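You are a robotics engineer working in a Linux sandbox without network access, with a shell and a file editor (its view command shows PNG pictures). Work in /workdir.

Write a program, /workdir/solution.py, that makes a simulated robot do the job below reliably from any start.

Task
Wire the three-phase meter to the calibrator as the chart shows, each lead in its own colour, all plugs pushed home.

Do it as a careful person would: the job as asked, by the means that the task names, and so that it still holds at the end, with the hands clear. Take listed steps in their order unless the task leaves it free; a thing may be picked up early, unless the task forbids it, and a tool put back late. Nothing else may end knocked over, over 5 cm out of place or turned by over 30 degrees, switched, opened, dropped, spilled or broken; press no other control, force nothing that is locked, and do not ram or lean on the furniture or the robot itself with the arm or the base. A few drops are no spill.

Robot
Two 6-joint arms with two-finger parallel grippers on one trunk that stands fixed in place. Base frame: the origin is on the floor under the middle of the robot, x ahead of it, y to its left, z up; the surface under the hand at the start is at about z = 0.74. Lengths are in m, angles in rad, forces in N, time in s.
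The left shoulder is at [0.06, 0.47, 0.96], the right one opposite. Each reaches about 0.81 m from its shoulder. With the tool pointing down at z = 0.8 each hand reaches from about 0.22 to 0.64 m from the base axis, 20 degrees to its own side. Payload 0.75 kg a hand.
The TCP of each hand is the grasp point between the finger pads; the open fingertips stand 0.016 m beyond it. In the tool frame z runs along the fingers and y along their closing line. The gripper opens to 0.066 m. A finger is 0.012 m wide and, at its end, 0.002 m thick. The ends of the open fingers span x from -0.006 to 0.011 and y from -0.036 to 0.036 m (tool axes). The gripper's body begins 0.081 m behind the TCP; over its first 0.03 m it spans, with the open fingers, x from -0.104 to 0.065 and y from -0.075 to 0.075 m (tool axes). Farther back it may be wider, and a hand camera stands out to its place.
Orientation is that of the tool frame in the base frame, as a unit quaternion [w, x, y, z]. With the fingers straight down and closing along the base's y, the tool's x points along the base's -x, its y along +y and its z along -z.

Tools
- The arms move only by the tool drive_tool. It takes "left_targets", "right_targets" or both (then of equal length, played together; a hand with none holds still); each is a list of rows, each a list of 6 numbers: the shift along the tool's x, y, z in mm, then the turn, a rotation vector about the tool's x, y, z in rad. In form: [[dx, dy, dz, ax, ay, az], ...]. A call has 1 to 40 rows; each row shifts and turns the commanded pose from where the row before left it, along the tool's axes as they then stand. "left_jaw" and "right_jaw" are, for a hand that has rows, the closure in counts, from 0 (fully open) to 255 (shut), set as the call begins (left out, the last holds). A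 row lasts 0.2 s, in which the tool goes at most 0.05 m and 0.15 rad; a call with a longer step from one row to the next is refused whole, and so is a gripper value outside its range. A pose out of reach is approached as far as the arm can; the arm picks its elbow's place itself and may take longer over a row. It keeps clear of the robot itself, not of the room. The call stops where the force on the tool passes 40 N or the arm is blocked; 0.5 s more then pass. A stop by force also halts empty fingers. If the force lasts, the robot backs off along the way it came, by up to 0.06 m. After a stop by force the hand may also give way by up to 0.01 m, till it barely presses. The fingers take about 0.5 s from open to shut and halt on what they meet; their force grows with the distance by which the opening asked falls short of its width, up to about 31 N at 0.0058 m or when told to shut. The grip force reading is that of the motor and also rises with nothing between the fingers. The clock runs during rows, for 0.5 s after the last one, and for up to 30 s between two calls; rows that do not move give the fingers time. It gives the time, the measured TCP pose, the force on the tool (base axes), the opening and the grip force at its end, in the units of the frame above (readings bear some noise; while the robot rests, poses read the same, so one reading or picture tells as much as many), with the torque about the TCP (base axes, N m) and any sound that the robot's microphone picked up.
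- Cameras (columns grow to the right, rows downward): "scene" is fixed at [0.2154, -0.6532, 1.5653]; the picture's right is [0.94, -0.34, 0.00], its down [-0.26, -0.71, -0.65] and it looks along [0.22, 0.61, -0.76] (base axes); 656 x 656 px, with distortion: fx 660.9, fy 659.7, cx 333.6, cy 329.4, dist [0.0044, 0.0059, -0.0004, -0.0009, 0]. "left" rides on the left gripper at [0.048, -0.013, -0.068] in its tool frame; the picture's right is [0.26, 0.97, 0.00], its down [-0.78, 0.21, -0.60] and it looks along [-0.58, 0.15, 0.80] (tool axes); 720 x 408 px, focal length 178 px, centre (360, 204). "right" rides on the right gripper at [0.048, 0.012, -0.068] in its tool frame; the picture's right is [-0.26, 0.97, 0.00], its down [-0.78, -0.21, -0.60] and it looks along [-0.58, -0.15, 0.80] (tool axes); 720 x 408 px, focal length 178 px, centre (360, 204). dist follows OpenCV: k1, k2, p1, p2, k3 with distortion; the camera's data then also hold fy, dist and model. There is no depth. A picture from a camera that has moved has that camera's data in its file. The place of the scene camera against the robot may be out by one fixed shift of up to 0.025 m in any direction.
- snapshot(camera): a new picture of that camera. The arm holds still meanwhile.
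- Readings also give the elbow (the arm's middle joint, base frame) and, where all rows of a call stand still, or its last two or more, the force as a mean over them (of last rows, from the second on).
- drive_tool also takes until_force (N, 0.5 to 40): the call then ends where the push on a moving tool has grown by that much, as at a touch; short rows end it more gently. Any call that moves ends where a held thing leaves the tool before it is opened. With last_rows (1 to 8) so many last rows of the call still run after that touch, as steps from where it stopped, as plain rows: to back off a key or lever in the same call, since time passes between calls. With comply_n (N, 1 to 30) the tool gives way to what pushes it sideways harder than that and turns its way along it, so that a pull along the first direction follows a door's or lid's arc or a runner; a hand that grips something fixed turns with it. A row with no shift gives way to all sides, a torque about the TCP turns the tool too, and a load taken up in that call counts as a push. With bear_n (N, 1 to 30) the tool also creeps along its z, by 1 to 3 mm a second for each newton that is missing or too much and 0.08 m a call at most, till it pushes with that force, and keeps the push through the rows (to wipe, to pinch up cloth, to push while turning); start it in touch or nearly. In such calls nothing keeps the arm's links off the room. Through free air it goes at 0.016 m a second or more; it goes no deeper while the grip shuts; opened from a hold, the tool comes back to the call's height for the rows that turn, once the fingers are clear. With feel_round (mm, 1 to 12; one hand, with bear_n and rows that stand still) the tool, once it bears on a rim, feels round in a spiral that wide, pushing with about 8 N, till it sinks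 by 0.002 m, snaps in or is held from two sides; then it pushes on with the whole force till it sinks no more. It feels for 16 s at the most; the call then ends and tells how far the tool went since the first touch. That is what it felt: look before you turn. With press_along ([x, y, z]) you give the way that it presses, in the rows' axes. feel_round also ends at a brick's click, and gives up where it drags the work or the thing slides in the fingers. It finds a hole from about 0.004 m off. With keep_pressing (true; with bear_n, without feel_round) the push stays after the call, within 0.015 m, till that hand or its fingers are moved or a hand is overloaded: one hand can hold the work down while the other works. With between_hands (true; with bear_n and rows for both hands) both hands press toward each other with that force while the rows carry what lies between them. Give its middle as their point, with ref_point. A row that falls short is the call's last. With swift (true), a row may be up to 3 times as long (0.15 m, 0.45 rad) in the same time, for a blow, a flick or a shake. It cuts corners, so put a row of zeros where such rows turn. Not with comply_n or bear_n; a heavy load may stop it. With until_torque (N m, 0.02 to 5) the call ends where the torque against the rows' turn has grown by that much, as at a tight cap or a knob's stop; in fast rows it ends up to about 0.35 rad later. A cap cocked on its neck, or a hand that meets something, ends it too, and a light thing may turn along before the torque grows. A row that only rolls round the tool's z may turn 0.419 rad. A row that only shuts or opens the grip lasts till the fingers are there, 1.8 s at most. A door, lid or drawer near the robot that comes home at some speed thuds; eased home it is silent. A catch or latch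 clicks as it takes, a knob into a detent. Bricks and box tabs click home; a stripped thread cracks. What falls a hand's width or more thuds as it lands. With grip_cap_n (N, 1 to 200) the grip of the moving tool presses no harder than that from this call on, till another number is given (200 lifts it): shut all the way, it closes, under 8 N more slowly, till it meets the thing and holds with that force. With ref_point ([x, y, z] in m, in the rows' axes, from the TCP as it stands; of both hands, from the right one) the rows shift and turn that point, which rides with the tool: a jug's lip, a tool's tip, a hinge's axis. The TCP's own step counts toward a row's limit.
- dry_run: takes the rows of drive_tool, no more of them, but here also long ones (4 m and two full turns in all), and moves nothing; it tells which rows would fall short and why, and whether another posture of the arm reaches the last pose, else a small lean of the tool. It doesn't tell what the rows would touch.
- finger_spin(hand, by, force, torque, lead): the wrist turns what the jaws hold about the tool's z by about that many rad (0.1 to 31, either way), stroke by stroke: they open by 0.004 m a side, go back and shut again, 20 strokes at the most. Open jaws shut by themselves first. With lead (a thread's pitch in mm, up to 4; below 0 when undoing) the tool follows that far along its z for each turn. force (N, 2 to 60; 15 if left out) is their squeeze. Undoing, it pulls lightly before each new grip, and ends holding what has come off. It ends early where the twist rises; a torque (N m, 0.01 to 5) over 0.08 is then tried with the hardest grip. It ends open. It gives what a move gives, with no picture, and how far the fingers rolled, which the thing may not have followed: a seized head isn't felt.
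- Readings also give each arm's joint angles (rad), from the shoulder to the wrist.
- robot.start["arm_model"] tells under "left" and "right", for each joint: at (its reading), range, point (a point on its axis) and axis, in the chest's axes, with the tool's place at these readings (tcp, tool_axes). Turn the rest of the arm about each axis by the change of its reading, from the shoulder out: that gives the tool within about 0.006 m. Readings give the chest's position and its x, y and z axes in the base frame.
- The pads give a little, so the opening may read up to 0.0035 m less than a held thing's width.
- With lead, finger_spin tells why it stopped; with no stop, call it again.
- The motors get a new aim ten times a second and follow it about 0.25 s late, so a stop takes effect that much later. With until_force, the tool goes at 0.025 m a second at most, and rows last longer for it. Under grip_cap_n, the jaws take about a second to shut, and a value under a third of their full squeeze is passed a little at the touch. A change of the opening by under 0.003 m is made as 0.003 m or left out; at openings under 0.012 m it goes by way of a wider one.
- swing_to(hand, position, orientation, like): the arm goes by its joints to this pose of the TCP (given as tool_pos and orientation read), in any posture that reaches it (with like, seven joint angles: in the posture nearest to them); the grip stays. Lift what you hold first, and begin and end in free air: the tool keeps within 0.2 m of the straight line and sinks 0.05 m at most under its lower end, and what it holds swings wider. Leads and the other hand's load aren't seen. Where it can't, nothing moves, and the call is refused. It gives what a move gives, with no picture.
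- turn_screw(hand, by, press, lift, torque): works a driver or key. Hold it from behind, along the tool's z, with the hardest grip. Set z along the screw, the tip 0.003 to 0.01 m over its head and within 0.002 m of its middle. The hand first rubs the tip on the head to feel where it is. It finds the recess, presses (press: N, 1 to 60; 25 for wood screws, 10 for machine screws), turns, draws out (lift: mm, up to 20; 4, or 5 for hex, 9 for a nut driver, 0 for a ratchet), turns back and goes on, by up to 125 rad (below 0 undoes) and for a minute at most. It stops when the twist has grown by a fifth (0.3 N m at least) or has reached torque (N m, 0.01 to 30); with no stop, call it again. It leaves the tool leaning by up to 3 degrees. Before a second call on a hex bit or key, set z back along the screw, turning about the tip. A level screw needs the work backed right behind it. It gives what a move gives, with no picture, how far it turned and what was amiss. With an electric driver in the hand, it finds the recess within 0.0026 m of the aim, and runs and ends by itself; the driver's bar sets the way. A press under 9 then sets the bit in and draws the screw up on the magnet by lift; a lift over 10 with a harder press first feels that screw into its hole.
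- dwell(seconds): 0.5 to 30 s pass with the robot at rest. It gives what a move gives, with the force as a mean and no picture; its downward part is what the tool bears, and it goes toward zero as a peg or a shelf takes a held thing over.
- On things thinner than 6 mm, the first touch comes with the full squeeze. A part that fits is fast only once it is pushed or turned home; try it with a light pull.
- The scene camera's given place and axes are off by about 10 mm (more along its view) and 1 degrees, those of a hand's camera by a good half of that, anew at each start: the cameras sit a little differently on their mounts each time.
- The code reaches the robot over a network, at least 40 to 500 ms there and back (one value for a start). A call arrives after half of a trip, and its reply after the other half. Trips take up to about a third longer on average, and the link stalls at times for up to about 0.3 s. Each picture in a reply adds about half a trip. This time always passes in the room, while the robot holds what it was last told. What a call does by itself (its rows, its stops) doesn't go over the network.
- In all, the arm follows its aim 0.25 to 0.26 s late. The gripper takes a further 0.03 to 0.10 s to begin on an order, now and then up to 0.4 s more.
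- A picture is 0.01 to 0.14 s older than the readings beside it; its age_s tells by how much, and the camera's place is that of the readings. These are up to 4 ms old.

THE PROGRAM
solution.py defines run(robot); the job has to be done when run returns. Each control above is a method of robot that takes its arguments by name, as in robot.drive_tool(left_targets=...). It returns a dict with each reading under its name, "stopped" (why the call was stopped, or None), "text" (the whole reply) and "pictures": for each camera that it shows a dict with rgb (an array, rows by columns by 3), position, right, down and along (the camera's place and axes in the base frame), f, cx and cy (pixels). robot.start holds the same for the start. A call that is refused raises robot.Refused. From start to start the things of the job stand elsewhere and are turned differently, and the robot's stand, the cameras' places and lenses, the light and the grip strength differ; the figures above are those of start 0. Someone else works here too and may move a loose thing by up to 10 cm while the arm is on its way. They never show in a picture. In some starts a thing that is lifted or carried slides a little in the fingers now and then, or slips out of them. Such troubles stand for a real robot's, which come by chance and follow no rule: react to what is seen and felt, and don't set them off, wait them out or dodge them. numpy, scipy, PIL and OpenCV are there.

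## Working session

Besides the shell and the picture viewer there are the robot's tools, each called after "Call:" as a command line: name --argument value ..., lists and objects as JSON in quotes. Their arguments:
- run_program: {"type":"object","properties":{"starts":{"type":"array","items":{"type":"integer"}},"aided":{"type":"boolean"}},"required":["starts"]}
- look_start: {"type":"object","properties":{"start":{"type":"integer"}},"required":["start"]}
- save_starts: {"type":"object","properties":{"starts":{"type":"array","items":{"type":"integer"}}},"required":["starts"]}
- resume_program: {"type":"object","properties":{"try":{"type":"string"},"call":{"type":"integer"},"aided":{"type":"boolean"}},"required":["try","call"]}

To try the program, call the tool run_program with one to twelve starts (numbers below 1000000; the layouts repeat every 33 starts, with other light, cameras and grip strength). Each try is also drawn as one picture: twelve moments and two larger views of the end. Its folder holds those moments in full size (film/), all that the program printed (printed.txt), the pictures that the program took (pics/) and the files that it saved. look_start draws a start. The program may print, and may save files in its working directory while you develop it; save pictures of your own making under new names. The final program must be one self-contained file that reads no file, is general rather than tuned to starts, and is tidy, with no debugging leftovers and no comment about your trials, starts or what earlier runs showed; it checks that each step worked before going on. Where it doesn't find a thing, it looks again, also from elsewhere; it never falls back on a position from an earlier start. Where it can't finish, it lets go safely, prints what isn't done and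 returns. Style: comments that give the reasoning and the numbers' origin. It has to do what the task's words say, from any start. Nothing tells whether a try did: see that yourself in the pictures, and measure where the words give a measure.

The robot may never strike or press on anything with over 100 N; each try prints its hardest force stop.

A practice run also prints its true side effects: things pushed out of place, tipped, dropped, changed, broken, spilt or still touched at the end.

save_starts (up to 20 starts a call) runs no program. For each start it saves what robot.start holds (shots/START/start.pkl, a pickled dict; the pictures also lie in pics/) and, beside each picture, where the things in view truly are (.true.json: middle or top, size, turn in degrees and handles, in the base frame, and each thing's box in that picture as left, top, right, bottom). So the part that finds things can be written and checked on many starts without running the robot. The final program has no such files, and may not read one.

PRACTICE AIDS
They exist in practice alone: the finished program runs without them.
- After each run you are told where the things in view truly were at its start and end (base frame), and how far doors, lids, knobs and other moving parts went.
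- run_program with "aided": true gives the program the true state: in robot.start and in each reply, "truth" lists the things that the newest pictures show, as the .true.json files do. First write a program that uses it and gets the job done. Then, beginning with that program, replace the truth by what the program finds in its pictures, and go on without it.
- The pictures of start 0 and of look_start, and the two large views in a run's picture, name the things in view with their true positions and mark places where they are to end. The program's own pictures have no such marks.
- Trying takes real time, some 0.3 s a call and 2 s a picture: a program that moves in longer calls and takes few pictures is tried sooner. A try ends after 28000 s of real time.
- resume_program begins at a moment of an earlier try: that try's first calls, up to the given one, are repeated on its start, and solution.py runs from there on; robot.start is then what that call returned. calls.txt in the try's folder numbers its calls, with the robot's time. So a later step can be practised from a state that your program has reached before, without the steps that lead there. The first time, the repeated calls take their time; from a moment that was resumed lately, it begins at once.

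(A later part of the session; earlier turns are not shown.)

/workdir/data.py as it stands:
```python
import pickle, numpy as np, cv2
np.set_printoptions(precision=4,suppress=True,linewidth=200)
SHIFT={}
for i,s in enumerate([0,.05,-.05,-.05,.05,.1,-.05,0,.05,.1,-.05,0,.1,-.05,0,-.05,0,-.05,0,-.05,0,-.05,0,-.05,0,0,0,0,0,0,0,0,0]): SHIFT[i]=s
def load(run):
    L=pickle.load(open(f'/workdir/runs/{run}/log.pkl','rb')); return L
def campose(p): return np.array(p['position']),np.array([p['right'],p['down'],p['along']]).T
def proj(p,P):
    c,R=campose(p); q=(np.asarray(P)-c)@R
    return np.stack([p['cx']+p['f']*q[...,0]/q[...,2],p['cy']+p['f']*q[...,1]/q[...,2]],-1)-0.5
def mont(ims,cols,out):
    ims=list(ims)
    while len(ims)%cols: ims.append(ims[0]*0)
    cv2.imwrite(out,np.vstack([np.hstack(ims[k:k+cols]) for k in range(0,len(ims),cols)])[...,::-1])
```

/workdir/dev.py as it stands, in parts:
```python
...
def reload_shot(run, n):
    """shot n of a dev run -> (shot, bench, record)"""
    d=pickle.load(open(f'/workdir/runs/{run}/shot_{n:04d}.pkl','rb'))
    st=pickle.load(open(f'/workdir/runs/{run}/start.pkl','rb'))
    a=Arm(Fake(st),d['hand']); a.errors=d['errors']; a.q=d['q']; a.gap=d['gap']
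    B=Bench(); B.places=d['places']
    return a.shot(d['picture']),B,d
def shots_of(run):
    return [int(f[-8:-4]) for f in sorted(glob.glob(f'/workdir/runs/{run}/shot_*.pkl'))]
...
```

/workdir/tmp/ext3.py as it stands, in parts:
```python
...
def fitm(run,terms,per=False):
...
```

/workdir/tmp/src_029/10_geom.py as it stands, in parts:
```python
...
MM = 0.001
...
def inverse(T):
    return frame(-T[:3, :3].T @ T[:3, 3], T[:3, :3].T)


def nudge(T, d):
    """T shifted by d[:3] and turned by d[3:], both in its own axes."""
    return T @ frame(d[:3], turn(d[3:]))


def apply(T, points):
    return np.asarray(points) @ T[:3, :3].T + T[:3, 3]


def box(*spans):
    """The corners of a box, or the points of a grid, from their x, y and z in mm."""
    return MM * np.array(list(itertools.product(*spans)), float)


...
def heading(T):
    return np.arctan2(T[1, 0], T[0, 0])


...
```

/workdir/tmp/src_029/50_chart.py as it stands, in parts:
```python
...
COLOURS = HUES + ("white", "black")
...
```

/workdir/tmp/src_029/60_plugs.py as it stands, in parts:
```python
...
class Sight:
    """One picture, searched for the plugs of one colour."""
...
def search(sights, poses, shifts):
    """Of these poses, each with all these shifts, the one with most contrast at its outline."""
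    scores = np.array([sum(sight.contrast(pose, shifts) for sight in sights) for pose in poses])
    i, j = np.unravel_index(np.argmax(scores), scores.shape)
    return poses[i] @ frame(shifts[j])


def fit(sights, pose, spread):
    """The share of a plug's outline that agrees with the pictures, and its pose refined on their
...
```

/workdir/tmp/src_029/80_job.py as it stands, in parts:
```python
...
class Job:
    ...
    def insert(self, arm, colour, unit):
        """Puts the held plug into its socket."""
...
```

```bash
cd /workdir/tmp; cat > e4.py <<'E'
from ext3 import *
for run in sys.argv[1:]:
    for t in (['sag','sagx'],['sag','sagx','dir'],['sag','sagx','err'],['sag','sagx','wrench'],['sag','sagx','lens'],['sag','sagx','ax','pos'],['sag','sagx','scale','quad']): fitm(run,t)
E
export OMP_NUM_THREADS=1; (python e4.py 032_start15 > e1.txt & python e4.py 032_start331 032_start34 > e2.txt; wait); cat e1.txt e2.txt | cut -c1-230; python -c "
from ext3 import *
fitm('032_start15',['sag','sagx'],True)"
```

```text
032_start15 sag+sagx       n 57 med 0.102 p90 0.289 [ 0.   0.5 -0.4  1.5 -1.6  1.6  0.   5.9 -6.8  2.9  3.7  1.2]
032_start15 sag+sagx+dir   n 57 med 0.100 p90 0.275 [ 0.   0.1  0.1  1.7 -1.7  1.   0.   4.6 -4.6  1.5  3.4  4.   0.1  0.  -0.1 -0.1 -0.3 -0.1]
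032_start15 sag+sagx+err   n 57 med 0.101 p90 0.288 [  0.    0.4  -0.1   2.2  -1.8   1.3   0.    5.7  -6.4   2.3   3.6   0.9 -10.8  -9.2  -4.3 -15.3  17.  -16.3]
032_start15 sag+sagx+wrench n 57 med 0.091 p90 0.279 [ 0.   0.4 -0.2  2.1 -1.3  1.2  0.   5.5 -6.8  2.3  4.   2.2 -0.5 -0.1 -0.   1.6  0.2  2. ]
032_start15 sag+sagx+lens  n 57 med 0.094 p90 0.268 [  0.    0.9  -1.6  -1.3  -2.5   0.6   0.    7.9  -8.5   1.2   4.2  -0.8   0.7 498.3 409.6  -0.3  -3.2]
032_start15 sag+sagx+ax+pos n 57 med 0.090 p90 0.248 [ 0.   0.2 -1.8 -2.3 -1.3  0.9  0.   5.5 -7.7  0.5  3.2  1.9  4.5  2.6 -0.   1.8  2.  -1.3  0.9  1.1 -1.1 -1.   1.1 -2.7 -0.6 -0.7  1.6 -1.1  1.6 -0.   0.1 -0.3  0.   0.3  0.3 -
  0.  -0.1 -0.6 -0.5  0. ]
032_start15 sag+sagx+scale+quad n 57 med 0.101 p90 0.249 [ 0.   0.5 -0.4 -0.  -0.3  0.5  0.   5.6 -6.4  3.5  3.6 -1.8  0.3  0.7  0.  -1.7  0.9 -0.5 -0.1  0.2  0.6 -2.   1.7 -0.2]
032_start331 sag+sagx       n 53 med 0.111 p90 0.335 [ 0.   0.  -0.7 -4.8 -2.9 -0.1  0.  -3.3  5.7  3.4  4.4  1.1]
032_start331 sag+sagx+dir   n 53 med 0.112 p90 0.330 [ 0.  -0.1 -0.5 -4.8 -3.4 -0.1  0.  -4.   7.1  3.   3.5  1.5  0.  -0.  -0.1 -0.1 -0.2  0.4]
032_start331 sag+sagx+err   n 53 med 0.104 p90 0.334 [ 0.  -0.1 -0.5 -4.9 -3.2 -0.1  0.  -2.8  4.2  2.5  5.   2.  -2.3  1.9  4.4 16.8 48.2  0.2]
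032_start331 sag+sagx+wrench n 53 med 0.108 p90 0.324 [ 0.   0.1 -0.7 -4.9 -2.9 -0.1  0.  -3.9  6.2  3.2  4.2  1.3 -0.   0.1 -0.1  2.   0.1 -3.4]
032_start331 sag+sagx+lens  n 53 med 0.110 p90 0.311 [  0.    0.2  -1.3  -7.2  -3.8  -0.1   0.   -3.1   5.3   0.9   4.2  -0.7   0.2 111.8 409.   -0.3  -3.1]
032_start331 sag+sagx+ax+pos n 53 med 0.110 p90 0.284 [  0.   -1.8   1.3   0.9  -1.7   0.    0.    2.5  -6.5  -5.6  -0.3   0.5 -10.4  -6.4  -0.1  -6.2  -8.6   0.8  -1.1  -1.5   3.7   3.   -2.1   2.6   1.2   1.7  -1.1  -3.3  -1.2  
   0.3   0.4  -0.7   0.2  -0.2  -1.1   0.9   1.3  -0.2   1.4   0.8  -0. ]
032_start331 sag+sagx+scale+quad n 53 med 0.101 p90 0.309 [ 0.  -1.   0.4 -7.5 -1.2 -0.   0.  -1.   3.   2.3  3.  -1.9 -3.8  1.9  0.4 -3.9 -0.4 -1.3 -6.4 -1.8  0.7 -3.4 -1.  -0.1]
032_start34 sag+sagx       n 53 med 0.103 p90 0.317 [ 0.   0.5 -0.7 -4.4 -3.1  0.1  0.  -0.2  2.7  5.5  6.8 -0.8]
032_start34 sag+sagx+dir   n 53 med 0.102 p90 0.310 [ 0.   0.7 -0.8 -4.6 -3.6  0.1  0.  -0.6  3.6  6.   5.8 -0.5  0.  -0.1 -0.   0.1 -0.   0.5]
032_start34 sag+sagx+err   n 53 med 0.098 p90 0.298 [  0.    0.6  -0.8  -4.3  -3.3   0.1   0.   -0.7   3.3   5.2   5.8   0.4   4.4   9.9  -0.5 -39.8  20.2 -21.2]
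032_start34 sag+sagx+wrench n 53 med 0.102 p90 0.300 [ 0.   0.7 -0.7 -3.9 -2.7  0.1  0.  -0.9  3.9  5.4  6.  -1.  -0.2  0.1 -0.2  1.9  0.3  1.5]
032_start34 sag+sagx+lens  n 53 med 0.103 p90 0.297 [   0.     0.4   -0.9   -5.5   -4.2    0.1    0.    -0.6    2.4    3.2    6.3   -2.4   -1.7 -336.1 -123.     0.    -1.7]
032_start34 sag+sagx+ax+pos n 53 med 0.095 p90 0.265 [ 0.  -1.2  1.8  6.8  0.9  0.   0.   3.4 -4.4 -0.9  1.  -4.7 -8.5 -9.3 -0.2 -6.5 -9.4  1.4 -1.  -1.4  3.   5.  -3.6  4.5  0.2  0.3  0.  -1.9 -1.9  0.1 -1.4  0.  -0.  -2.3 -3.3  
  1.2 -0.1  1.5  1.  -0. ]
032_start34 sag+sagx+scale+quad n 53 med 0.092 p90 0.283 [ 0.   0.2 -1.3 -7.  -3.4  0.   0.  -1.8  7.2  7.6  4.  -3.4 -1.3 -0.7 -1.8 -2.7 -2.7  0.6 -9.6  2.8 -0.7 -1.5 -1.4 -0.9]
032_start15 sag+sagx       n 57 med 0.102 p90 0.289 [ 0.   0.5 -0.4  1.5 -1.6  1.6  0.   5.9 -6.8  2.9  3.7  1.2]
('hyst', 0, 1) 6 [0.3 0.1] [0.6 0.3] [ 9.5  7.3 12.4 -4.   9.9 11.8]
('hyst', 0, -1) 6 [ 1.  -0.5] [1.1 0.3] [ 9.3  7.3 12.3 -4.   9.9 11.9]
('hyst', 1, 1) 5 [3.1 0.6] [1.1 0.5] [ 9.4  7.6 12.3 -3.9 10.  11.8]
('hyst', 1, -1) 8 [ 0.5 -1.6] [0.6 0.7] [ 9.4  7.2 12.3 -3.9  9.9 11.8]
('hyst', 2, 1) 6 [1.6 0.1] [0.6 0.3] [ 9.4  7.3 12.5 -3.9  9.9 11.8]
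('hyst', 2, -1) 6 [1.3 0.7] [0.4 0.7] [ 9.4  7.3 12.3 -3.9  9.9 11.9]
('hyst', 3, 1) 6 [ 0.6 -0.8] [0.8 0.3] [ 9.4  7.3 12.3 -4.   9.9 11.8]
('hyst', 3, -1) 6 [ 0.4 -0.7] [0.5 0.2] [ 9.4  7.3 12.2 -4.  10.1 11.8]
('hyst', 4, 1) 6 [ 0.8 -0.8] [0.7 0.5] [ 9.4  7.3 12.3 -3.9 10.  11.8]
('hyst', 4, -1) 6 [-0.5  1.2] [0.5 0.4] [ 9.4  7.4 12.3 -4.   9.9 11.9]
('hyst', 5, 1) 6 [-0.3  0.8] [0.2 0.5] [ 9.4  7.4 12.3 -3.9 10.  11.9]
('hyst', 5, -1) 6 [-0.3  1.4] [0.5 0.4] [ 9.4  7.4 12.3 -3.9 10.  11.8]
('rand', 0) 7 [-0.6  0.8] [0.9 0.2] [  9.1   4.   19.8 -13.9   5.7  26. ]
('rand', 1) 3 [-2.2  0.8] [0.5 0.5] [ 8.3  9.   9.2 -1.2 14.1  9.8]
('rand', 2) 10 [-0.6  1.7] [1.6 0.6] [10.5  6.3 14.1 -8.5 10.9 15.9]
('rand', 3) 5 [ 1.3 -0.9] [0.9 0.4] [ 9.2  5.4 16.7 -6.3  5.5 14.3]
('rand', 4) 6 [ 1.8 -1.8] [0.5 0.5] [ 6.6  3.4 17.5 -0.3  7.7  7.2]
('rand', 5) 10 [-0.9 -1.3] [1.6 0.3] [ 9.4  5.3 17.  -9.   5.  12.2]
('rand', 6) 8 [ 0.8 -0.1] [1.2 0.7] [ 6.2  4.  17.3  1.2  6.5  9.8]
('rand', 7) 7 [1.4 0.8] [0.6 0.2] [ 8.   5.8 16.   4.5  3.   1.3]
('rand', 8) 11 [ 0.1 -0.6] [1.2 0.7] [ 9.5  7.4 12.8 -4.3  8.9  8.1]
('rand', 9) 4 [-2.   2.5] [0.1 0.1] [ 7.4  7.3 12.1 -2.8 14.5  8.7]
('rand', 10) 5 [ 1.1 -4.4] [0.7 0.5] [ 8.3  6.1 14.5 -5.2 12.7 10.5]
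('rand', 11) 7 [-5.2  0.3] [0.6 0.5] [ 9.8  6.3 13.4 -4.7 12.  10.7]
('rand', 12) 9 [0.  0.2] [1.  0.6] [  8.    3.4  19.8 -11.7   3.1  12.1]
('rand', 13) 4 [0.3 1.5] [0.4 0.5] [ 9.4  7.  15.2 -7.3 13.5 16.9]
('rand', 14) 6 [-1.6  0.3] [0.4 0.5] [ 8.8  4.9 17.4 -6.8  9.6 10.8]
('rand', 15) 6 [-1.6  1.8] [1.3 1.6] [ 5.5  5.1 15.6  4.5  8.5  5. ]
('rand', 16) 8 [ 1.  -0.8] [0.9 0.6] [ 7.2  4.5 15.9  2.5  8.   9.5]
('rand', 17) 10 [-0.7 -0. ] [1.3 0.5] [ 7.5  4.7 15.8  1.5  6.4  3.1]
('rand', 18) 4 [-0.1  3.1] [0.2 0.3] [ 9.3  7.8 11.3 -1.9 11.7 10.3]
('rand', 19) 7 [-0.4  1. ] [0.9 0.9] [ 9.   6.7 13.3 -3.4 11.8 13.5]
('rand', 20) 8 [-2.1 -0.3] [0.8 0.4] [ 9.6  5.1 16.2 -5.7  7.1 18.1]
('rand', 21) 6 [0.2 1.5] [0.3 0.4] [  8.6   4.7  19.  -10.6   6.7  14.2]
('rand', 22) 10 [ 4.5 -1. ] [3.8 0.5] [ 8.9  6.8 14.3 -5.5  7.6  8.4]
('rand', 23) 7 [-0.1 -2.7] [0.7 1.3] [ 8.8  8.3  8.7  0.6 14.1  6.2]
('rand', 24) 6 [-0.5  1.5] [0.3 0.3] [ 7.7  4.3 16.6 -4.2 10.1  5.8]
('rand', 25) 10 [ 1.1 -3.2] [1.5 0.5] [ 9.9  5.9 15.7 -8.1 12.5 17.7]
('rand', 26) 5 [-4.4  0.5] [0.7 0.7] [ 9.8  6.  15.7 -6.5  6.3 17.4]
('rand', 27) 8 [ 1.3 -0.9] [0.8 0.4] [ 6.7  3.4 18.8 -1.3  5.2  3.1]
('rand', 28) 9 [ 0.3 -1.5] [0.6 0.5] [ 9.6  6.5 12.7 -3.6  8.9  3.6]
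('rand', 29) 5 [1.8 1.3] [0.4 0.3] [ 7.5  4.8 16.6  1.3  7.5  8.3]
('rand', 30) 5 [-2.3 -0.4] [0.4 1. ] [ 8.2  7.1 10.9 -1.7 14.8  7.5]
('rand', 31) 9 [0.1 1. ] [0.7 0.6] [ 7.6  5.7 16.4  1.2  4.   0.9]
('rand', 32) 9 [ 2.2 -3.4] [1.4 3.4] [10.   4.7 16.7 -7.9  8.1 20.9]
('rand', 33) 9 [-0.4  1.7] [1.9 0.4] [ 8.9  6.5 13.1 -2.1  6.8 10.2]
('rand', 34) 7 [-0.2 -1.3] [0.1 0.5] [ 9.8  7.6 11.  -4.2 12.9  9.8]
('rand', 35) 7 [ 0.5 -0.2] [0.6 0.3] [ 9.6  7.  14.5 -8.6 10.4 12.2]
('rand', 36) 9 [-0.2 -1.3] [0.4 1.2] [ 7.5  4.8 15.6 -4.  10.5 12.6]
('rand', 37) 10 [-2.8  1.3] [0.9 0.8] [ 7.8  3.3 19.2 -3.4  4.9 15.4]
('rand', 38) 8 [-0.8 -0.5] [0.6 1. ] [ 7.3  3.6 17.6 -0.9  7.3 11.3]
('rand', 39) 5 [-1.5  3.8] [0.6 0.8] [ 6.5  6.3 13.8  4.9  9.7  2.1]
('rand', 40) 5 [-2.2 -0.4] [0.5 0.8] [ 9.3  7.  14.4 -6.6 13.1 14.3]
('rand', 41) 11 [1.1 1.1] [2.2 0.5] [10.5  5.4 16.  -9.3  9.5 14.6]
('rand', 42) 10 [-2.4  0.9] [0.5 0.3] [ 9.8  4.8 16.4 -6.7  8.2 10. ]
('rand', 43) 5 [-2.  -2.1] [0.8 0.7] [ 8.7  9.4  7.6  0.4 14.   7.3]
('rand', 44) 7 [1.2 0.9] [0.4 0.3] [10.   7.  14.8 -8.9 10.8 15.6]
```

```bash
cd /workdir; cat summ.py; for r in runs/02[789]_* runs/030_*; do echo "$r glide $(grep -c ' glide ' $r/note.txt) snaps $(grep -c 'heard: snap' $r/note.txt) troubles $(grep -c 'TROUBLE' $r/note.txt) laid $(grep -c ' laid ' $r/note.txt) $(tail -1 $r/note.txt | cut -c1-12)"; done
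```

```text
import sys,re,glob
for d in sorted(glob.glob(f'/workdir/runs/{sys.argv[1]}*')):
    L=open(d+'/note.txt').read().split('\n'); out=[]; lev=e=None; fin=[]; ex=[]; last=False; nck=sum('checkpoint' in l for l in L); ck=0
    for l in L:
        w=l.split()
        if len(w)<3: continue
        k=w[2]
        if k=='checkpoint': ck+=1
        if k=='close': close=w[-1]; z=w[6]
        if k=='enter': e='(%s,%s)'%(w[4],w[5]); out.append('e'+e)
        if k=='push': lev=w[3]+('' if w[-1]=='True' else '!')
        if k=='examine': ex.append(w[-3][:4])
        if k=='laid': out.append('LAY')
        if k=='in' and w[4]=='2': out.append('slid?')
        if k=='judged':
            o='%s%s %s'%(w[3][:3],w[4],'?' if w[6]=='None' else '%.1f'%(float(w[6])*1000))+('' if w[5]=='True' else ' NOT')+('' if len(ex)==1 else 'x%d'%len(ex))
            fin.append(o) if ck==nck else out.append('%sN %s;'%(lev,o)); ex=[]
        if k.startswith('TROUBLE') or 'pop' in l or 'thud' in l: out.append('**'+w[0]+' '+' '.join(w[2:])[:90]+'**')
    print(d[14:],' '.join(out)); print('    final:',', '.join(fin))
runs/027_start2 glide 12 snaps 12 troubles 0 laid 3 529 1022s ju
runs/027_start4 glide 12 snaps 12 troubles 0 laid 4 568 1168s ju
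runs/027_start7 glide 12 snaps 12 troubles 0 laid 4 562 1020s ju
runs/027_start9 glide 12 snaps 12 troubles 0 laid 4 555 1065s ju
runs/028_start11 glide 12 snaps 12 troubles 0 laid 4 589 1088s ju
runs/028_start12 glide 12 snaps 12 troubles 0 laid 4 575 1024s ju
runs/028_start6 glide 12 snaps 12 troubles 0 laid 3 550 1132s ju
runs/028_start8 glide 12 snaps 12 troubles 0 laid 4 579 1252s ju
runs/029_start10 glide 13 snaps 12 troubles 1 laid 3 603 1300s ju
runs/029_start1005 glide 12 snaps 12 troubles 0 laid 3 556 1090s ju
runs/029_start108 glide 12 snaps 12 troubles 0 laid 4 631 1249s ju
runs/029_start14 glide 12 snaps 12 troubles 0 laid 4 576 1133s ju
runs/029_start15 glide 27 snaps 12 troubles 3 laid 6 770 1318s ju
runs/029_start2022 glide 12 snaps 12 troubles 0 laid 4 575 1106s ju
runs/029_start215 glide 12 snaps 12 troubles 0 laid 3 560 1024s ju
runs/029_start331 glide 12 snaps 12 troubles 0 laid 4 576 1097s ju
runs/029_start34 glide 12 snaps 12 troubles 1 laid 5 610 1083s ju
runs/029_start38 glide 12 snaps 12 troubles 0 laid 4 576 1057s ju
runs/029_start467 glide 12 snaps 12 troubles 1 laid 4 610 1305s ju
runs/029_start73 glide 12 snaps 12 troubles 0 laid 4 579 1108s ju
runs/030_start10 glide 12 snaps 12 troubles 0 laid 3 587 1259s ju
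runs/030_start15 glide 23 snaps 12 troubles 2 laid 5 790 1337s ju
runs/030_start331 glide 12 snaps 12 troubles 1 laid 5 635 1205s ju
runs/030_start467 glide 12 snaps 12 troubles 0 laid 4 607 1300s ju
```

```bash
cd /workdir; grep -E "step|locate|close|down|shut|in hand|truth held|glide|enter|TROUBLE|snap'|laid" runs/030_start15/note.txt | cut -c1-190 | sed -n 1,400p | awk '/step white/{f=1} f' | head -120
```

```text
465 817s step white 0 <560.8 -408.9 753.7 | 0.8 1.3 0.2> [0.35, 1.24, 7.32, 6.21] right True
470 830s locate 0.7508 <560.0 -409.6 755.3 | -1.8 4.2 0.2> 0.734 <559.9 -409.5 755.7 | -2.4 6.3 0.0>
470 830s close white <560.0 -409.6 755.3 | -1.8 4.2 0.2> <-0.8 -0.7 1.6 | -2.6 2.9 -0.1> 0.9885
474 840s down [-0.72  0.12 -1.36] [-2.3 -0.4  2.2] tilt/roll [-14.  -0.]
475 842s shut 0.0118 <1.5 0.0 13.9 | -0.0 -161.5 -0.0>
479 850s in hand white <0.3 0.3 -0.0 | -0.2 0.0 -0.1> 0.76 0.0118
484 856s glide <-20.3 -0.9 0.3 | 0.1 -0.3 -0.1> [-3.8 -3.7  1.3] tilt/roll [-18.55   0.21]
486 858s enter <-13.0 0.8 -0.2 | -0.3 0.5 0.0> [-11.86  -6.23   2.45]
489 868s TEXT ['heard: snap']
498 881s locate 0.9595 <507.5 -381.2 753.8 | 3.0 -2.3 -55.1> 0.946 <507.4 -381.2 754.2 | 2.1 -7.2 -56.0>
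498 881s step white 1 <507.5 -381.2 753.8 | 3.0 -2.3 -55.1> [0.11] right True
503 891s locate 0.9376 <507.1 -381.8 755.6 | 1.3 2.3 -54.9> 0.9452 <507.1 -381.7 755.7 | 2.3 1.9 -54.8>
503 891s close white <507.1 -381.8 755.6 | 1.3 2.3 -54.9> <0.3 -0.5 1.8 | -3.5 3.1 0.2> 0.962
507 897s down [-0.4   0.88 -0.08] [-3.2 -0.6  1.8] tilt/roll [-22.   0.]
508 898s shut 0.0118 <2.2 0.0 13.4 | -0.0 -155.3 -0.0>
512 905s in hand white <0.9 0.3 -0.0 | -0.1 -0.0 -0.3> 0.6479 0.0118
517 912s glide <-20.9 -0.7 -0.5 | 0.0 -0.1 -0.1> [-2.6 -2.   0.4] tilt/roll [-24.66   0.12]
519 914s enter <-12.4 0.6 -0.4 | -0.2 0.5 0.1> [-10.32  -3.24   2.42]
522 923s TEXT ['heard: snap']
531 937s locate 0.9463 <562.3 -494.0 753.8 | 2.4 -1.3 1.1> 0.9641 <562.3 -494.0 753.6 | 4.8 -2.0 1.3>
531 937s locate 0.9561 <562.0 -465.9 753.7 | -0.9 -0.4 0.5> 0.9643 <562.0 -465.9 753.6 | -1.2 -0.4 0.5>
531 937s step black 1 <562.0 -465.9 753.7 | -0.9 -0.4 0.5> [4.47, 1.36, 11.44, 6.33] right True
536 951s locate 0.7507 <560.8 -466.4 755.6 | -1.3 3.6 0.4> 0.7253 <560.5 -466.4 755.9 | -3.3 3.7 0.4>
536 951s close black <560.8 -466.4 755.6 | -1.3 3.6 0.4> <-1.2 -0.5 1.9 | -0.4 4.0 -0.0> 0.8256
540 960s down [0.09 1.38 1.22] [-2.2  0.5  1.2] tilt/roll [-13.92  -6.  ]
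541 961s shut 0.0122 <1.3 0.0 12.0 | -0.0 -162.4 -0.0>
542 961s   truth held [-2.65 -5.78 -0.8 ] -90 90 believed [-89.98  -3.53]
545 970s   truth held [ 1.88 -2.33 -2.95] -90 94 believed [-89.68   0.84]
545 970s in hand black <-0.5 0.3 -0.0 | -0.2 -0.0 -0.1> 0.8116 0.0122
550 976s glide <-19.8 0.3 -0.0 | 0.1 0.0 -0.2> [-3.  -1.5  0.2] tilt/roll [-17.63   0.22]
551 976s   truth held [ 2.59 -4.2  -2.33] -90 94 believed [-89.74  -0.02]
552 978s enter <-17.8 2.0 -1.0 | -0.5 1.1 0.1> [-17.92  -8.15   6.38]
555 982s   truth held [ 1.85 -3.52 -1.36] -91 97 believed [-89.51  -0.19]
555 982s in hand black <-0.2 0.3 -0.0 | -0.2 -0.0 -0.3> 0.8406 0.0118
560 988s glide <-19.8 -0.8 -0.0 | -0.0 0.2 -0.1> [-2.6 -2.1  0.5] tilt/roll [-17.61   0.39]
561 988s   truth held [ 2.65 -5.11 -1.17] -90 97 believed [-89.62  -0.18]
562 990s enter <-14.9 1.8 -0.8 | -0.5 0.6 0.2> [-16.05  -7.11   5.81]
565 994s   truth held [ 2.43 -4.02 -1.86] -90 97 believed [-89.58   0.22]
565 994s in hand black <-0.1 -0.0 -0.0 | -0.2 -0.0 0.1> 0.8841 0.0118
570 999s glide <-20.0 0.1 3.1 | 0.0 -0.0 -0.1> [-3.  -3.2  1. ] tilt/roll [-17.6   0.6]
571 999s   truth held [ 1.82 -4.82 -1.23] -90 97 believed [-89.62   0.07]
572 1002s enter <-14.8 1.4 -0.5 | -0.6 1.0 0.3> [-12.43  -4.31   1.78]
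575 1006s   truth held [ 1.79 -4.16 -1.36] -90 97 believed [-89.63   0.04]
575 1006s in hand black <-0.0 -0.0 -0.0 | -0.2 -0.0 0.1> 0.8841 0.0118
580 1011s glide <-20.1 -0.4 -2.6 | -0.3 0.1 0.1> [-3.1 -2.7  0.8] tilt/roll [-17.59   0.79]
581 1011s   truth held [ 2.13 -4.49 -1.43] -90 97 believed [-89.42  -0.16]
582 1014s enter <-17.8 2.9 -4.2 | -0.4 1.0 -0.1> [-17.18  -7.44   5.73]
584 1018s TROUBLE the black plug's pin doesn't find its socket
587 1022s   truth held [ 2.59 -2.98 -1.97] -92 94 believed [-90.62  -7.41]
589 1027s   truth held [ 1.52 -5.37 -1.52] -136 101 believed [-135.03   -0.07]
589 1027s in hand black <0.0 -0.1 0.0 | -0.1 -0.0 -0.5> 0.6812 0.0118
591 1030s laid black <440.3 -138.0 759.7 | 0.5 -0.4 -44.9> [-1.2  0.9  6.5]
598 1043s locate 0.4096 <683.1 -534.1 753.9 | 0.3 -0.1 156.4> 0.4906 <681.2 -534.6 752.6 | -17.6 -20.6 157.5>
598 1043s locate 0.394 <630.4 -518.5 753.7 | -0.1 1.5 157.3> 0.4099 <634.2 -519.9 751.4 | 16.5 -17.3 154.7>
598 1043s locate 0.22 <580.1 -528.7 753.9 | -0.2 -0.1 162.7> 0.2593 <564.3 -520.2 792.4 | 32.1 18.6 158.1>
600 1050s locate 0.2915 <527.9 -289.3 753.6 | -0.1 -1.2 -105.6> 0.3563 <525.0 -305.1 767.6 | -27.8 -18.9 -100.6>
604 1061s locate 1 <446.3 -136.6 755.2 | 2.9 4.4 -28.4> 0.9833 <446.0 -136.7 755.9 | 4.9 6.9 -27.7>
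606 1065s locate 0.8507 <453.7 -341.1 754.6 | -1.2 -0.9 -59.3> 0.802 <453.1 -340.2 754.9 | -2.9 -3.5 -60.1>
606 1065s step black 1 <453.7 -341.1 754.6 | -1.2 -0.9 -59.3> [4.32, 1.21, 7.13, 0.07] right True
611 1077s locate 0.8589 <454.9 -343.4 754.9 | -3.3 2.1 -58.5> 0.8629 <454.8 -343.2 755.1 | -4.5 2.6 -58.5>
611 1077s close black <454.9 -343.4 754.9 | -3.3 2.1 -58.5> <2.6 -0.1 0.3 | -3.2 1.6 0.8> 1
615 1084s down [ 0.52  0.81 -1.02] [-0.3  1.8  1.1] tilt/roll [-22.  -0.]
616 1085s shut 0.0122 <0.5 0.0 14.3 | -0.0 -157.6 -0.0>
617 1085s   truth held [-1.11 -4.55 -0.62] -150 90 believed [-148.57   -0.22]
620 1092s   truth held [ 1.4  -2.94 -0.83] -91 90 believed [-89.58  -0.  ]
620 1092s in hand black <1.1 0.2 -0.0 | -0.1 0.0 -0.0> 0.8136 0.0122
625 1098s glide <-19.4 -1.2 -0.1 | -0.2 -0.1 0.0> [-3.2 -2.   1. ] tilt/roll [-22.41   0.06]
626 1098s   truth held [-0.16 -4.15  0.11] -91 92 believed [-89.72   0.05]
627 1100s enter <-9.3 0.4 -0.2 | 0.1 0.1 0.0> [-5.99 -2.02  0.53]
630 1110s TEXT ['heard: snap']
639 1124s locate 0.9163 <450.4 -137.3 755.9 | 0.1 3.8 -15.6> 0.9171 <449.9 -137.4 757.1 | 0.3 4.1 -15.5>
639 1124s step black 0 <450.4 -137.3 755.9 | 0.1 3.8 -15.6> [0.11] right True
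644 1133s locate 0.8637 <449.5 -137.8 757.5 | -2.3 6.9 -15.3> 0.8899 <449.3 -137.8 757.8 | -5.2 7.5 -15.3>
644 1133s close black <449.5 -137.8 757.5 | -2.3 6.9 -15.3> <-0.8 -0.7 1.5 | -2.7 2.7 0.2> 0.9867
648 1140s down [-2.11  0.88 -1.86] [-1.6 -1.8  3.7] tilt/roll [-22.   0.]
649 1141s shut 0.0122 <2.9 0.0 14.8 | -0.0 -151.3 -0.0>
650 1141s   truth held [ 3.86 -3.87 -2.21] -106 90 believed [-105.73   -6.6 ]
653 1145s   truth held [ 5.5  -2.51 -1.76] -90 99 believed [-89.36  -0.36]
653 1145s in hand black <1.3 0.4 0.0 | -0.2 -0.0 -0.6> 0.6491 0.0118
658 1151s glide <-19.8 0.0 -0.8 | 0.4 0.1 -0.3> [-4.2 -3.3  0.6] tilt/roll [-28.71   0.17]
659 1151s   truth held [ 3.89 -3.82 -0.49] -90 103 believed [-89.8   -0.08]
660 1154s enter <-19.3 4.0 -3.0 | -0.4 1.0 0.4> [-15.84  -8.27   3.21]
663 1157s   truth held [ 3.87 -3.51 -1.1 ] -90 103 believed [-89.68  -0.02]
663 1157s in hand black <-0.5 0.0 0.0 | -0.1 -0.0 -0.4> 0.6429 0.0118
668 1163s glide <-20.1 0.9 -0.2 | -0.0 -0.0 -0.1> [-3.6 -4.2  0.4] tilt/roll [-28.68   0.26]
669 1163s   truth held [ 4.22 -4.39 -1.28] -89 103 believed [-89.6    0.04]
670 1165s enter <-19.5 5.6 -3.0 | -0.2 0.8 0.7> [-14.4   -8.16   3.77]
673 1169s   truth held [ 4.44 -3.51 -1.24] -89 103 believed [-89.42  -0.16]
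673 1169s in hand black <-0.1 -0.0 0.0 | -0.1 -0.0 -0.3> 0.6545 0.0118
678 1174s glide <-19.7 0.4 2.9 | -0.2 0.1 -0.2> [-4.2 -4.   0.9] tilt/roll [-28.67   0.35]
679 1174s   truth held [ 5.02 -3.96 -1.2 ] -89 103 believed [-89.63  -0.13]
680 1177s enter <-18.4 2.6 -1.4 | -0.7 0.8 0.3> [-16.02 -10.07   2.65]
683 1181s   truth held [ 4.25 -3.16  0.33] -89 108 believed [-89.14  -0.09]
683 1181s in hand black <-0.1 0.1 -0.0 | -0.0 -0.0 -0.4> 0.5789 0.0122
688 1186s glide <-20.2 2.4 -3.3 | 0.4 -0.2 0.2> [ 0.  -0.4  0.4] tilt/roll [-28.65   0.39]
689 1186s   truth held [ 4.48 -3.81  0.46] -89 109 believed [-89.24   0.18]
690 1189s enter <-17.5 1.5 -5.8 | -0.5 0.8 0.1> [-14.38  -8.4    2.77]
692 1193s TROUBLE the black plug's pin doesn't find its socket
695 1197s   truth held [ 4.23 -3.75 -0.56] -92 95 believed [-92.24 -18.5 ]
697 1202s   truth held [ 4.49 -0.84 -0.02] -50 112 believed [-51.94  -0.74]
697 1202s in hand black <-0.4 -0.3 0.0 | -0.1 -0.0 0.0> 0.5614 0.0122
699 1207s laid black <427.1 55.7 761.8 | -0.3 -1.2 37.9> [  5.5 -11.6   9.9]
707 1227s locate 0.7577 <364.9 -27.1 754.8 | -3.4 8.1 123.9> 0.8384 <364.4 -25.9 756.4 | -11.8 14.9 123.6>
707 1227s step black 0 <364.4 -25.9 756.4 | -11.8 14.9 123.6> [0.11] right True
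713 1243s locate 0.5963 <363.1 -23.3 756.9 | -5.4 10.3 124.8> 0.825 <363.9 -24.6 758.9 | -10.0 15.3 123.3>
713 1243s close black <363.9 -24.6 758.9 | -10.0 15.3 123.3> <0.7 -0.1 2.8 | 1.0 -1.2 -0.2> 0.9231
717 1249s down [ 1.78 -1.67 -1.15] [ 0.3 -2.8  2.8] tilt/roll [-22.   0.]
718 1250s shut 0.0118 <-0.8 0.0 14.5 | -0.0 -145.0 -0.0>
719 1250s   truth held [-0.31 -0.87 -0.41] -146 80 believed [ 34.77 -12.93]
722 1260s   truth held [ 3.25 -2.05  1.52] 91 94 believed [-89.04  -0.14]
722 1260s in hand black <2.8 -0.3 0.0 | 0.1 0.0 0.3> 0.75 0.0122
727 1266s glide <-19.4 -0.4 -1.5 | 0.1 0.1 -0.1> [-3.3 -4.6  0.7] tilt/roll [-35.05  -0.11]
728 1266s   truth held [ 0.61 -3.06  1.9 ] 90 94 believed [-89.5   -0.03]
729 1268s enter <-11.6 -0.4 -3.1 | -0.3 0.3 0.1> [-7.85 -4.64 -0.36]
732 1278s TEXT ['heard: snap']
```

```bash
cd /workdir/tmp; cat held.py hand.py; grep -c "truth held" ../runs/02[5678]*/note.txt ../runs/030*/note.txt
```

```text
import sys
sys.path.insert(0,'/workdir')
from dev import *
def held_shots(run):
    """per carry: list of (n, kind, truth offset in the believed plug's axes relative to grip at closing, pitch)"""
    L=open(f'/workdir/runs/{run}/note.txt').read().split('\n')
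    kinds={int(l.split()[0])+1:l.split()[2] for l in L if l.split()[2:] in(['ref'],['near'])}
    out=[];cur=None;last=-9
    for n in shots_of(run):
        d=pickle.load(open(f'/workdir/runs/{run}/shot_{n:04d}.pkl','rb'))
        if not d['held']: cur=None; continue
        s,B,d=reload_shot(run,n)
        if cur is None or kinds.get(n)=='ref': cur=[]; out.append(cur); g0=d['grip']
        P=s.hand@g0; e=None
        if d['truth']:
            near=[t for t in d['truth'] if t['name']==d['held']+' plug']
            if near:
                t=min(near,key=lambda t:np.linalg.norm(np.array(t['centre'])-P[:3,3]))
                if np.linalg.norm(np.array(t['centre'])-P[:3,3])<.03:
                    e=np.r_[(np.array(t['centre'])-apply(P,[1.5*MM,0,0]))*1000,t.get('tilt',90)-90-np.degrees(np.arcsin(P[2,0]))]
        cur.append(dict(n=n,kind=kinds.get(n,'look'),e=e,colour=d['held'],g0=g0,hand=d['hand'],P=P))
    return out
if __name__=='__main__':
  for run in sys.argv[1:]:
    print(run)
    for c in held_shots(run):
        r=c[0]; 
        if r['e'] is None: continue
        print(' ',r['n'],r['colour'][:3],r['hand'][0],'z%.1f'%(r['g0'][2,3]*1000),'ref(%.0f %.0f %.0f|%.0f)'%tuple(r['e']),' '.join('%s(%.0f %.0f %.0f|%.0f)'%(x['kind'][0],*(x['e']-r['e']*[1,1,1,0])) for x in c[1:5] if x['e'] is not None))
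import sys
sys.path.insert(0,'/workdir')
from dev import *
ims=[]
for a in sys.argv[1:]:
    run,n=a.split(':'); s,B,d=reload_shot(run,int(n))
    im=crop_overlay(s,[s.hand@d['grip']],half=55,sc=3,gamma=0.8)
    cv2.putText(im,f"{run[-4:]}:{n}",(5,15),0,0.5,(255,0,255),1); ims.append(im)
save(ims,4)
../runs/025_start0/note.txt:0
../runs/026_start0/note.txt:5
../runs/026_start1/note.txt:24
../runs/026_start3/note.txt:10
../runs/026_start5/note.txt:11
../runs/027_start2/note.txt:13
../runs/027_start4/note.txt:14
../runs/027_start7/note.txt:14
../runs/027_start9/note.txt:14
../runs/028_start11/note.txt:14
../runs/028_start12/note.txt:14
../runs/028_start6/note.txt:13
../runs/028_start8/note.txt:14
../runs/030_start10/note.txt:36
../runs/030_start15/note.txt:64
../runs/030_start331/note.txt:41
../runs/030_start467/note.txt:38
```

```bash
cd /workdir/tmp; cat > hd.py <<'E'
import sys
sys.path.insert(0,'/workdir')
from dev import *
def dataset():
    try: return pickle.load(open('/workdir/tmp/hd.pkl','rb'))
    except FileNotFoundError: pass
    D=[]
    for r in sorted(glob.glob('/workdir/runs/02[678]_*')+glob.glob('/workdir/runs/030_*')):
        run=r.split('/')[-1]
        for n in shots_of(run):
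            d=pickle.load(open(f'{r}/shot_{n:04d}.pkl','rb'))
            if not d['held'] or not d['truth']: continue
            s,B,d=reload_shot(run,n); P=s.hand@d['grip']
            near=[t for t in d['truth'] if t['name']==d['held']+' plug']
            if not near: continue
            t=min(near,key=lambda t:np.linalg.norm(np.array(t['centre'])-P[:3,3]))
            if np.linalg.norm(np.array(t['centre'])-P[:3,3])>.02: continue
            yaw=np.radians(t['yaw']+90); tilt=t.get('tilt',90)
            flip=np.cos(yaw-heading(P))<0
            up=(tilt-90)*(-1 if flip and 0 else 1)
            D.append(dict(run=run,n=n,colour=d['held'],off=(np.array(t['centre'])-apply(P,[1.5*MM,0,0]))*1000,up=up-np.degrees(np.arcsin(P[2,0])),flip=flip,yaw=np.degrees(heading(P))))
    pickle.dump(D,open('/workdir/tmp/hd.pkl','wb'))
    return D
def est(s,B,d,spread):
    sights=[Sight(s,B,d['held'])]; E=s.hand@d['grip']
    poses=[nudge(E,[0,0,0,0,p,0]) for p in np.radians(range(-16,17,2))]
    a,P=fit(sights,search(sights,poses,box(np.arange(-5,5.1,0.5),[0],[0])),spread)
    a0,P0=fit(sights,E,[1.5 * MM, 0.2 * MM, 0.05 * MM, 0.01, 0.002, 0.005])
    return a0,inverse(E)@P0,a,inverse(E)@P
if __name__=='__main__':
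    D=dataset(); k,m=int(sys.argv[1]),int(sys.argv[2]); out=[]
    for o in D[k::m]:
        s,B,d=reload_shot(o['run'],o['n'])
        o['e']=est(s,B,d,[1.5*MM,0.2*MM,0.3*MM,0.01,0.05,0.005]); out.append(o)
    pickle.dump(out,open(f'/workdir/tmp/hd_{k}.pkl','wb'))
E
export OMP_NUM_THREADS=1; python -c "
from hd import *
print(len(dataset()))"; time (python hd.py 0 2 & python hd.py 1 2; wait); cat > hd2.py <<'E'
from hd import *
D=sorted(pickle.load(open('hd_0.pkl','rb'))+pickle.load(open('hd_1.pkl','rb')),key=lambda o:(o['run'],o['n']))
def up(T): return np.degrees(np.arcsin(T[2,0]))
for c in COLOURS:
    e=np.array([(o['up'],up(o['e'][3]),o['e'][0],o['e'][2]) for o in D if o['colour']==c and not o['flip']])
    r=e[:,1]-e[:,0]
    print(c,len(e),'truth sd %.1f mean %.1f | est-truth median %.1f mad %.1f p90 %.1f'%(e[:,0].std(),e[:,0].mean(),np.median(r),1.48*np.median(np.abs(r-np.median(r))),np.percentile(np.abs(r),90)),'agree',np.median(e[:,2:],0).round(2))
for o in D:
    if abs(o['up'])>3.5 or abs(up(o['e'][3]))>4: print(o['run'],o['n'],o['colour'],'F' if o['flip'] else '','yaw %.0f truth %.0f est %.0f  agree %.2f -> %.2f x %.1f -> %.1f'%(o['yaw'],o['up'],up(o['e'][3]),o['e'][0],o['e'][2],o['e'][1][0,3]*1000,o['e'][3][0,3]*1000),o['off'].round())
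E
python hd2.py
```

```text
337
red 62 truth sd 1.6 mean 0.2 | est-truth median 0.2 mad 1.5 p90 2.7 agree [0.9  0.93]
yellow 61 truth sd 2.1 mean 1.2 | est-truth median -0.9 mad 2.2 p90 4.3 agree [0.74 0.77]
green 68 truth sd 1.9 mean 1.0 | est-truth median -0.3 mad 1.7 p90 2.9 agree [0.87 0.91]
blue 65 truth sd 2.0 mean 0.7 | est-truth median 0.4 mad 2.0 p90 3.3 agree [0.83 0.89]
white 11 truth sd 0.4 mean 0.8 | est-truth median 1.4 mad 1.2 p90 3.7 agree [0.86 0.9 ]
black 67 truth sd 5.8 mean 4.2 | est-truth median -1.2 mad 2.7 p90 6.6 agree [0.88 0.91]
026_start1 97 green  yaw 0 truth 4 est 3  agree 0.82 -> 0.89 x 2.4 -> 2.6 [6. 1. 0.]
026_start1 261 blue  yaw -0 truth 2 est 4  agree 0.81 -> 0.83 x 0.6 -> 1.5 [8. 1. 1.]
026_start1 309 yellow  yaw -1 truth 3 est 5  agree 0.66 -> 0.63 x -0.3 -> 0.3 [ 8.  1. -3.]
026_start1 461 white  yaw -1 truth 0 est 5  agree 0.82 -> 0.87 x 0.0 -> 1.1 [ 7.  0. -1.]
026_start1 464 white  yaw 0 truth 1 est 4  agree 0.96 -> 0.95 x -0.1 -> 0.9 [ 8. -0. -1.]
027_start2 78 yellow  yaw -0 truth -1 est -4  agree 0.71 -> 0.85 x 1.6 -> 0.8 [ 1.  2. -2.]
027_start2 315 blue  yaw -30 truth 4 est 4  agree 0.79 -> 0.93 x 0.4 -> 1.0 [ 2.  1. -1.]
027_start4 80 yellow  yaw 15 truth 1 est -4  agree 0.55 -> 0.68 x 0.7 -> 0.3 [ 4.  2. -2.]
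027_start7 312 red  yaw 0 truth 3 est 5  agree 0.71 -> 0.93 x 1.2 -> 1.8 [-3. -3.  2.]
027_start9 102 yellow  yaw -0 truth 1 est 5  agree 0.66 -> 0.76 x 2.3 -> 3.1 [11.  3.  1.]
027_start9 220 green  yaw -0 truth 3 est 7  agree 0.76 -> 0.96 x 0.6 -> 1.8 [9. 3. 1.]
027_start9 369 blue  yaw -0 truth 5 est 7  agree 0.67 -> 0.75 x 1.3 -> 2.5 [10.  3.  2.]
027_start9 459 black  yaw -1 truth 1 est 5  agree 1.00 -> 0.96 x 1.3 -> 2.0 [10.  3.  0.]
028_start11 415 blue  yaw 0 truth 4 est 6  agree 0.82 -> 0.87 x 0.8 -> 1.4 [ 1. -0. -3.]
028_start12 106 yellow  yaw 0 truth 14 est 9  agree 0.53 -> 0.53 x -1.7 -> -1.6 [ 2.  1. -3.]
028_start12 196 green  yaw -0 truth 5 est 3  agree 0.70 -> 0.65 x 0.6 -> 0.9 [2. 1. 0.]
028_start12 261 red  yaw 0 truth 1 est 7  agree 0.78 -> 0.88 x 1.2 -> 2.0 [2. 1. 0.]
028_start6 232 red  yaw -40 truth 4 est 2  agree 0.89 -> 0.93 x 1.5 -> 1.6 [ 9. -1. -2.]
028_start6 324 blue  yaw -25 truth 4 est 2  agree 0.73 -> 0.83 x 2.0 -> 2.0 [ 9. -0. -1.]
028_start8 106 yellow  yaw -0 truth 3 est 5  agree 0.69 -> 0.61 x 2.1 -> 2.2 [5. 2. 1.]
028_start8 138 yellow  yaw 0 truth 4 est 4  agree 0.68 -> 0.68 x 1.6 -> 1.9 [1. 2. 2.]
028_start8 173 green  yaw -25 truth 4 est 4  agree 0.80 -> 0.91 x 2.2 -> 2.4 [3. 1. 1.]
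028_start8 199 green  yaw -1 truth 6 est 4  agree 0.74 -> 0.82 x -0.4 -> -0.0 [2. 2. 0.]
028_start8 484 black  yaw -0 truth 1 est 13  agree 0.74 -> 0.70 x -0.5 -> 2.2 [ 5.  2. -2.]
028_start8 518 black  yaw 90 truth 6 est 6  agree 0.70 -> 1.00 x -0.7 -> 0.3 [2. 2. 0.]
030_start10 195 green  yaw -1 truth -4 est 0  agree 0.87 -> 0.89 x 0.5 -> 0.6 [-9.  7.  5.]
030_start10 423 blue  yaw -0 truth 0 est 5  agree 0.79 -> 0.87 x 0.0 -> 0.7 [-6.  7.  5.]
030_start15 86 yellow  yaw 1 truth 2 est -5  agree 0.56 -> 0.72 x 0.3 -> -0.3 [ 4. -2. -2.]
030_start15 140 yellow  yaw 1 truth 4 est 3  agree 0.64 -> 0.73 x 0.4 -> 0.4 [-2. -3. -0.]
030_start15 146 yellow  yaw 0 truth 4 est 3  agree 0.82 -> 0.76 x 0.1 -> -0.2 [-2. -4. -0.]
030_start15 277 red  yaw -40 truth -5 est -4  agree 0.91 -> 0.99 x 2.2 -> 1.8 [ 2. -3.  2.]
030_start15 383 blue  yaw -25 truth -4 est -2  agree 0.91 -> 0.91 x 2.1 -> 1.9 [ 2. -3.  1.]
030_start15 407 blue  yaw 40 truth -4 est -1  agree 0.96 -> 0.99 x 0.3 -> -0.1 [ 4. -4.  1.]
030_start15 410 blue  yaw 1 truth -4 est -2  agree 0.95 -> 0.96 x 0.6 -> 0.5 [ 1. -3.  3.]
030_start15 542 black  yaw 0 truth 4 est -0  agree 0.99 -> 0.99 x -0.8 -> -0.5 [-3. -6. -1.]
030_start15 545 black  yaw 0 truth 3 est 4  agree 0.81 -> 0.82 x -0.5 -> 0.3 [ 2. -2. -3.]
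030_start15 551 black  yaw 0 truth 4 est 0  agree 0.86 -> 0.87 x -0.1 -> 0.1 [ 3. -4. -2.]
030_start15 555 black  yaw 0 truth 7 est 1  agree 0.84 -> 0.91 x -0.2 -> -0.0 [ 2. -4. -1.]
030_start15 561 black  yaw 0 truth 7 est 3  agree 0.83 -> 0.92 x 0.1 -> 0.3 [ 3. -5. -1.]
030_start15 565 black  yaw 0 truth 7 est -1  agree 0.88 -> 0.84 x -0.1 -> -0.3 [ 2. -4. -2.]
030_start15 571 black  yaw 0 truth 7 est 2  agree 0.93 -> 0.97 x 0.0 -> 0.2 [ 2. -5. -1.]
030_start15 575 black  yaw 0 truth 7 est -1  agree 0.88 -> 0.81 x -0.0 -> -0.2 [ 2. -4. -1.]
030_start15 581 black  yaw 1 truth 7 est 7  agree 0.81 -> 0.83 x 0.0 -> 0.8 [ 2. -4. -1.]
030_start15 587 black  yaw -1 truth 11 est 7  agree 0.70 -> 0.99 x 0.3 -> 0.6 [ 3. -3. -2.]
030_start15 589 black  yaw -45 truth 11 est 9  agree 0.68 -> 0.96 x 0.0 -> 0.6 [ 2. -5. -2.]
030_start15 650 black  yaw -16 truth 7 est 4  agree 0.67 -> 0.77 x 0.9 -> 1.4 [ 4. -4. -2.]
030_start15 653 black  yaw 1 truth 9 est 5  agree 0.65 -> 0.90 x 1.3 -> 2.1 [ 5. -3. -2.]
030_start15 659 black  yaw 0 truth 13 est 6  agree 0.59 -> 0.75 x -0.6 -> 0.1 [ 4. -4. -0.]
030_start15 663 black  yaw 0 truth 13 est 10  agree 0.64 -> 1.00 x -0.5 -> 0.8 [ 4. -4. -1.]
030_start15 669 black  yaw 0 truth 13 est 5  agree 0.58 -> 0.72 x -0.1 -> 0.5 [ 4. -4. -1.]
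030_start15 673 black  yaw 1 truth 13 est 10  agree 0.65 -> 0.95 x -0.1 -> 1.2 [ 4. -4. -1.]
030_start15 679 black  yaw 0 truth 13 est 9  agree 0.56 -> 0.77 x -0.3 -> 1.0 [ 5. -4. -1.]
030_start15 683 black  yaw 1 truth 18 est 15  agree 0.58 -> 0.92 x -0.1 -> 1.7 [ 4. -3.  0.]
030_start15 689 black  yaw 1 truth 19 est 12  agree 0.49 -> 0.74 x -0.2 -> 1.2 [ 4. -4.  0.]
030_start15 695 black  yaw -2 truth 24 est 16  agree 0.67 -> 0.75 x 0.0 -> 2.5 [ 4. -4. -1.]
030_start15 697 black  yaw 38 truth 23 est -1  agree 0.56 -> 0.54 x -0.4 -> -1.3 [ 4. -1. -0.]
030_start15 719 black F yaw 125 truth 3 est 15  agree 0.13 -> 0.38 x -1.6 -> -0.4 [-0. -1. -0.]
030_start15 722 black F yaw 1 truth 4 est -3  agree 0.75 -> 0.49 x 2.8 -> 0.1 [ 3. -2.  2.]
030_start15 728 black F yaw 1 truth 4 est 2  agree 0.68 -> 0.78 x 0.3 -> 0.2 [ 1. -3.  2.]
030_start331 200 green  yaw 32 truth 1 est 4  agree 0.82 -> 0.94 x 1.2 -> 1.9 [4. 2. 2.]
030_start331 209 green  yaw -0 truth 2 est 4  agree 0.90 -> 0.97 x -0.4 -> 0.5 [3. 1. 2.]
030_start331 436 blue  yaw -0 truth 2 est 5  agree 0.63 -> 0.97 x 1.0 -> 1.6 [ 8. -0.  0.]
030_start331 442 blue  yaw -0 truth 1 est 4  agree 0.69 -> 0.94 x -0.3 -> 0.4 [ 6.  0. -0.]
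030_start331 536 black  yaw -1 truth 1 est 6  agree 0.85 -> 0.95 x 1.2 -> 2.2 [ 9.  1. -1.]
030_start331 593 black  yaw 92 truth 1 est 5  agree 0.80 -> 0.58 x -0.4 -> -1.8 [ 5.  1. -2.]
030_start467 407 blue  yaw -0 truth 4 est 5  agree 0.77 -> 0.92 x 1.4 -> 1.8 [ 1.  0. -1.]
030_start467 413 blue  yaw 0 truth 4 est 5  agree 0.75 -> 0.93 x -0.7 -> -0.2 [-0.  0. -1.]
real	0m11.788s
user	0m22.061s
sys	0m0.934s
```

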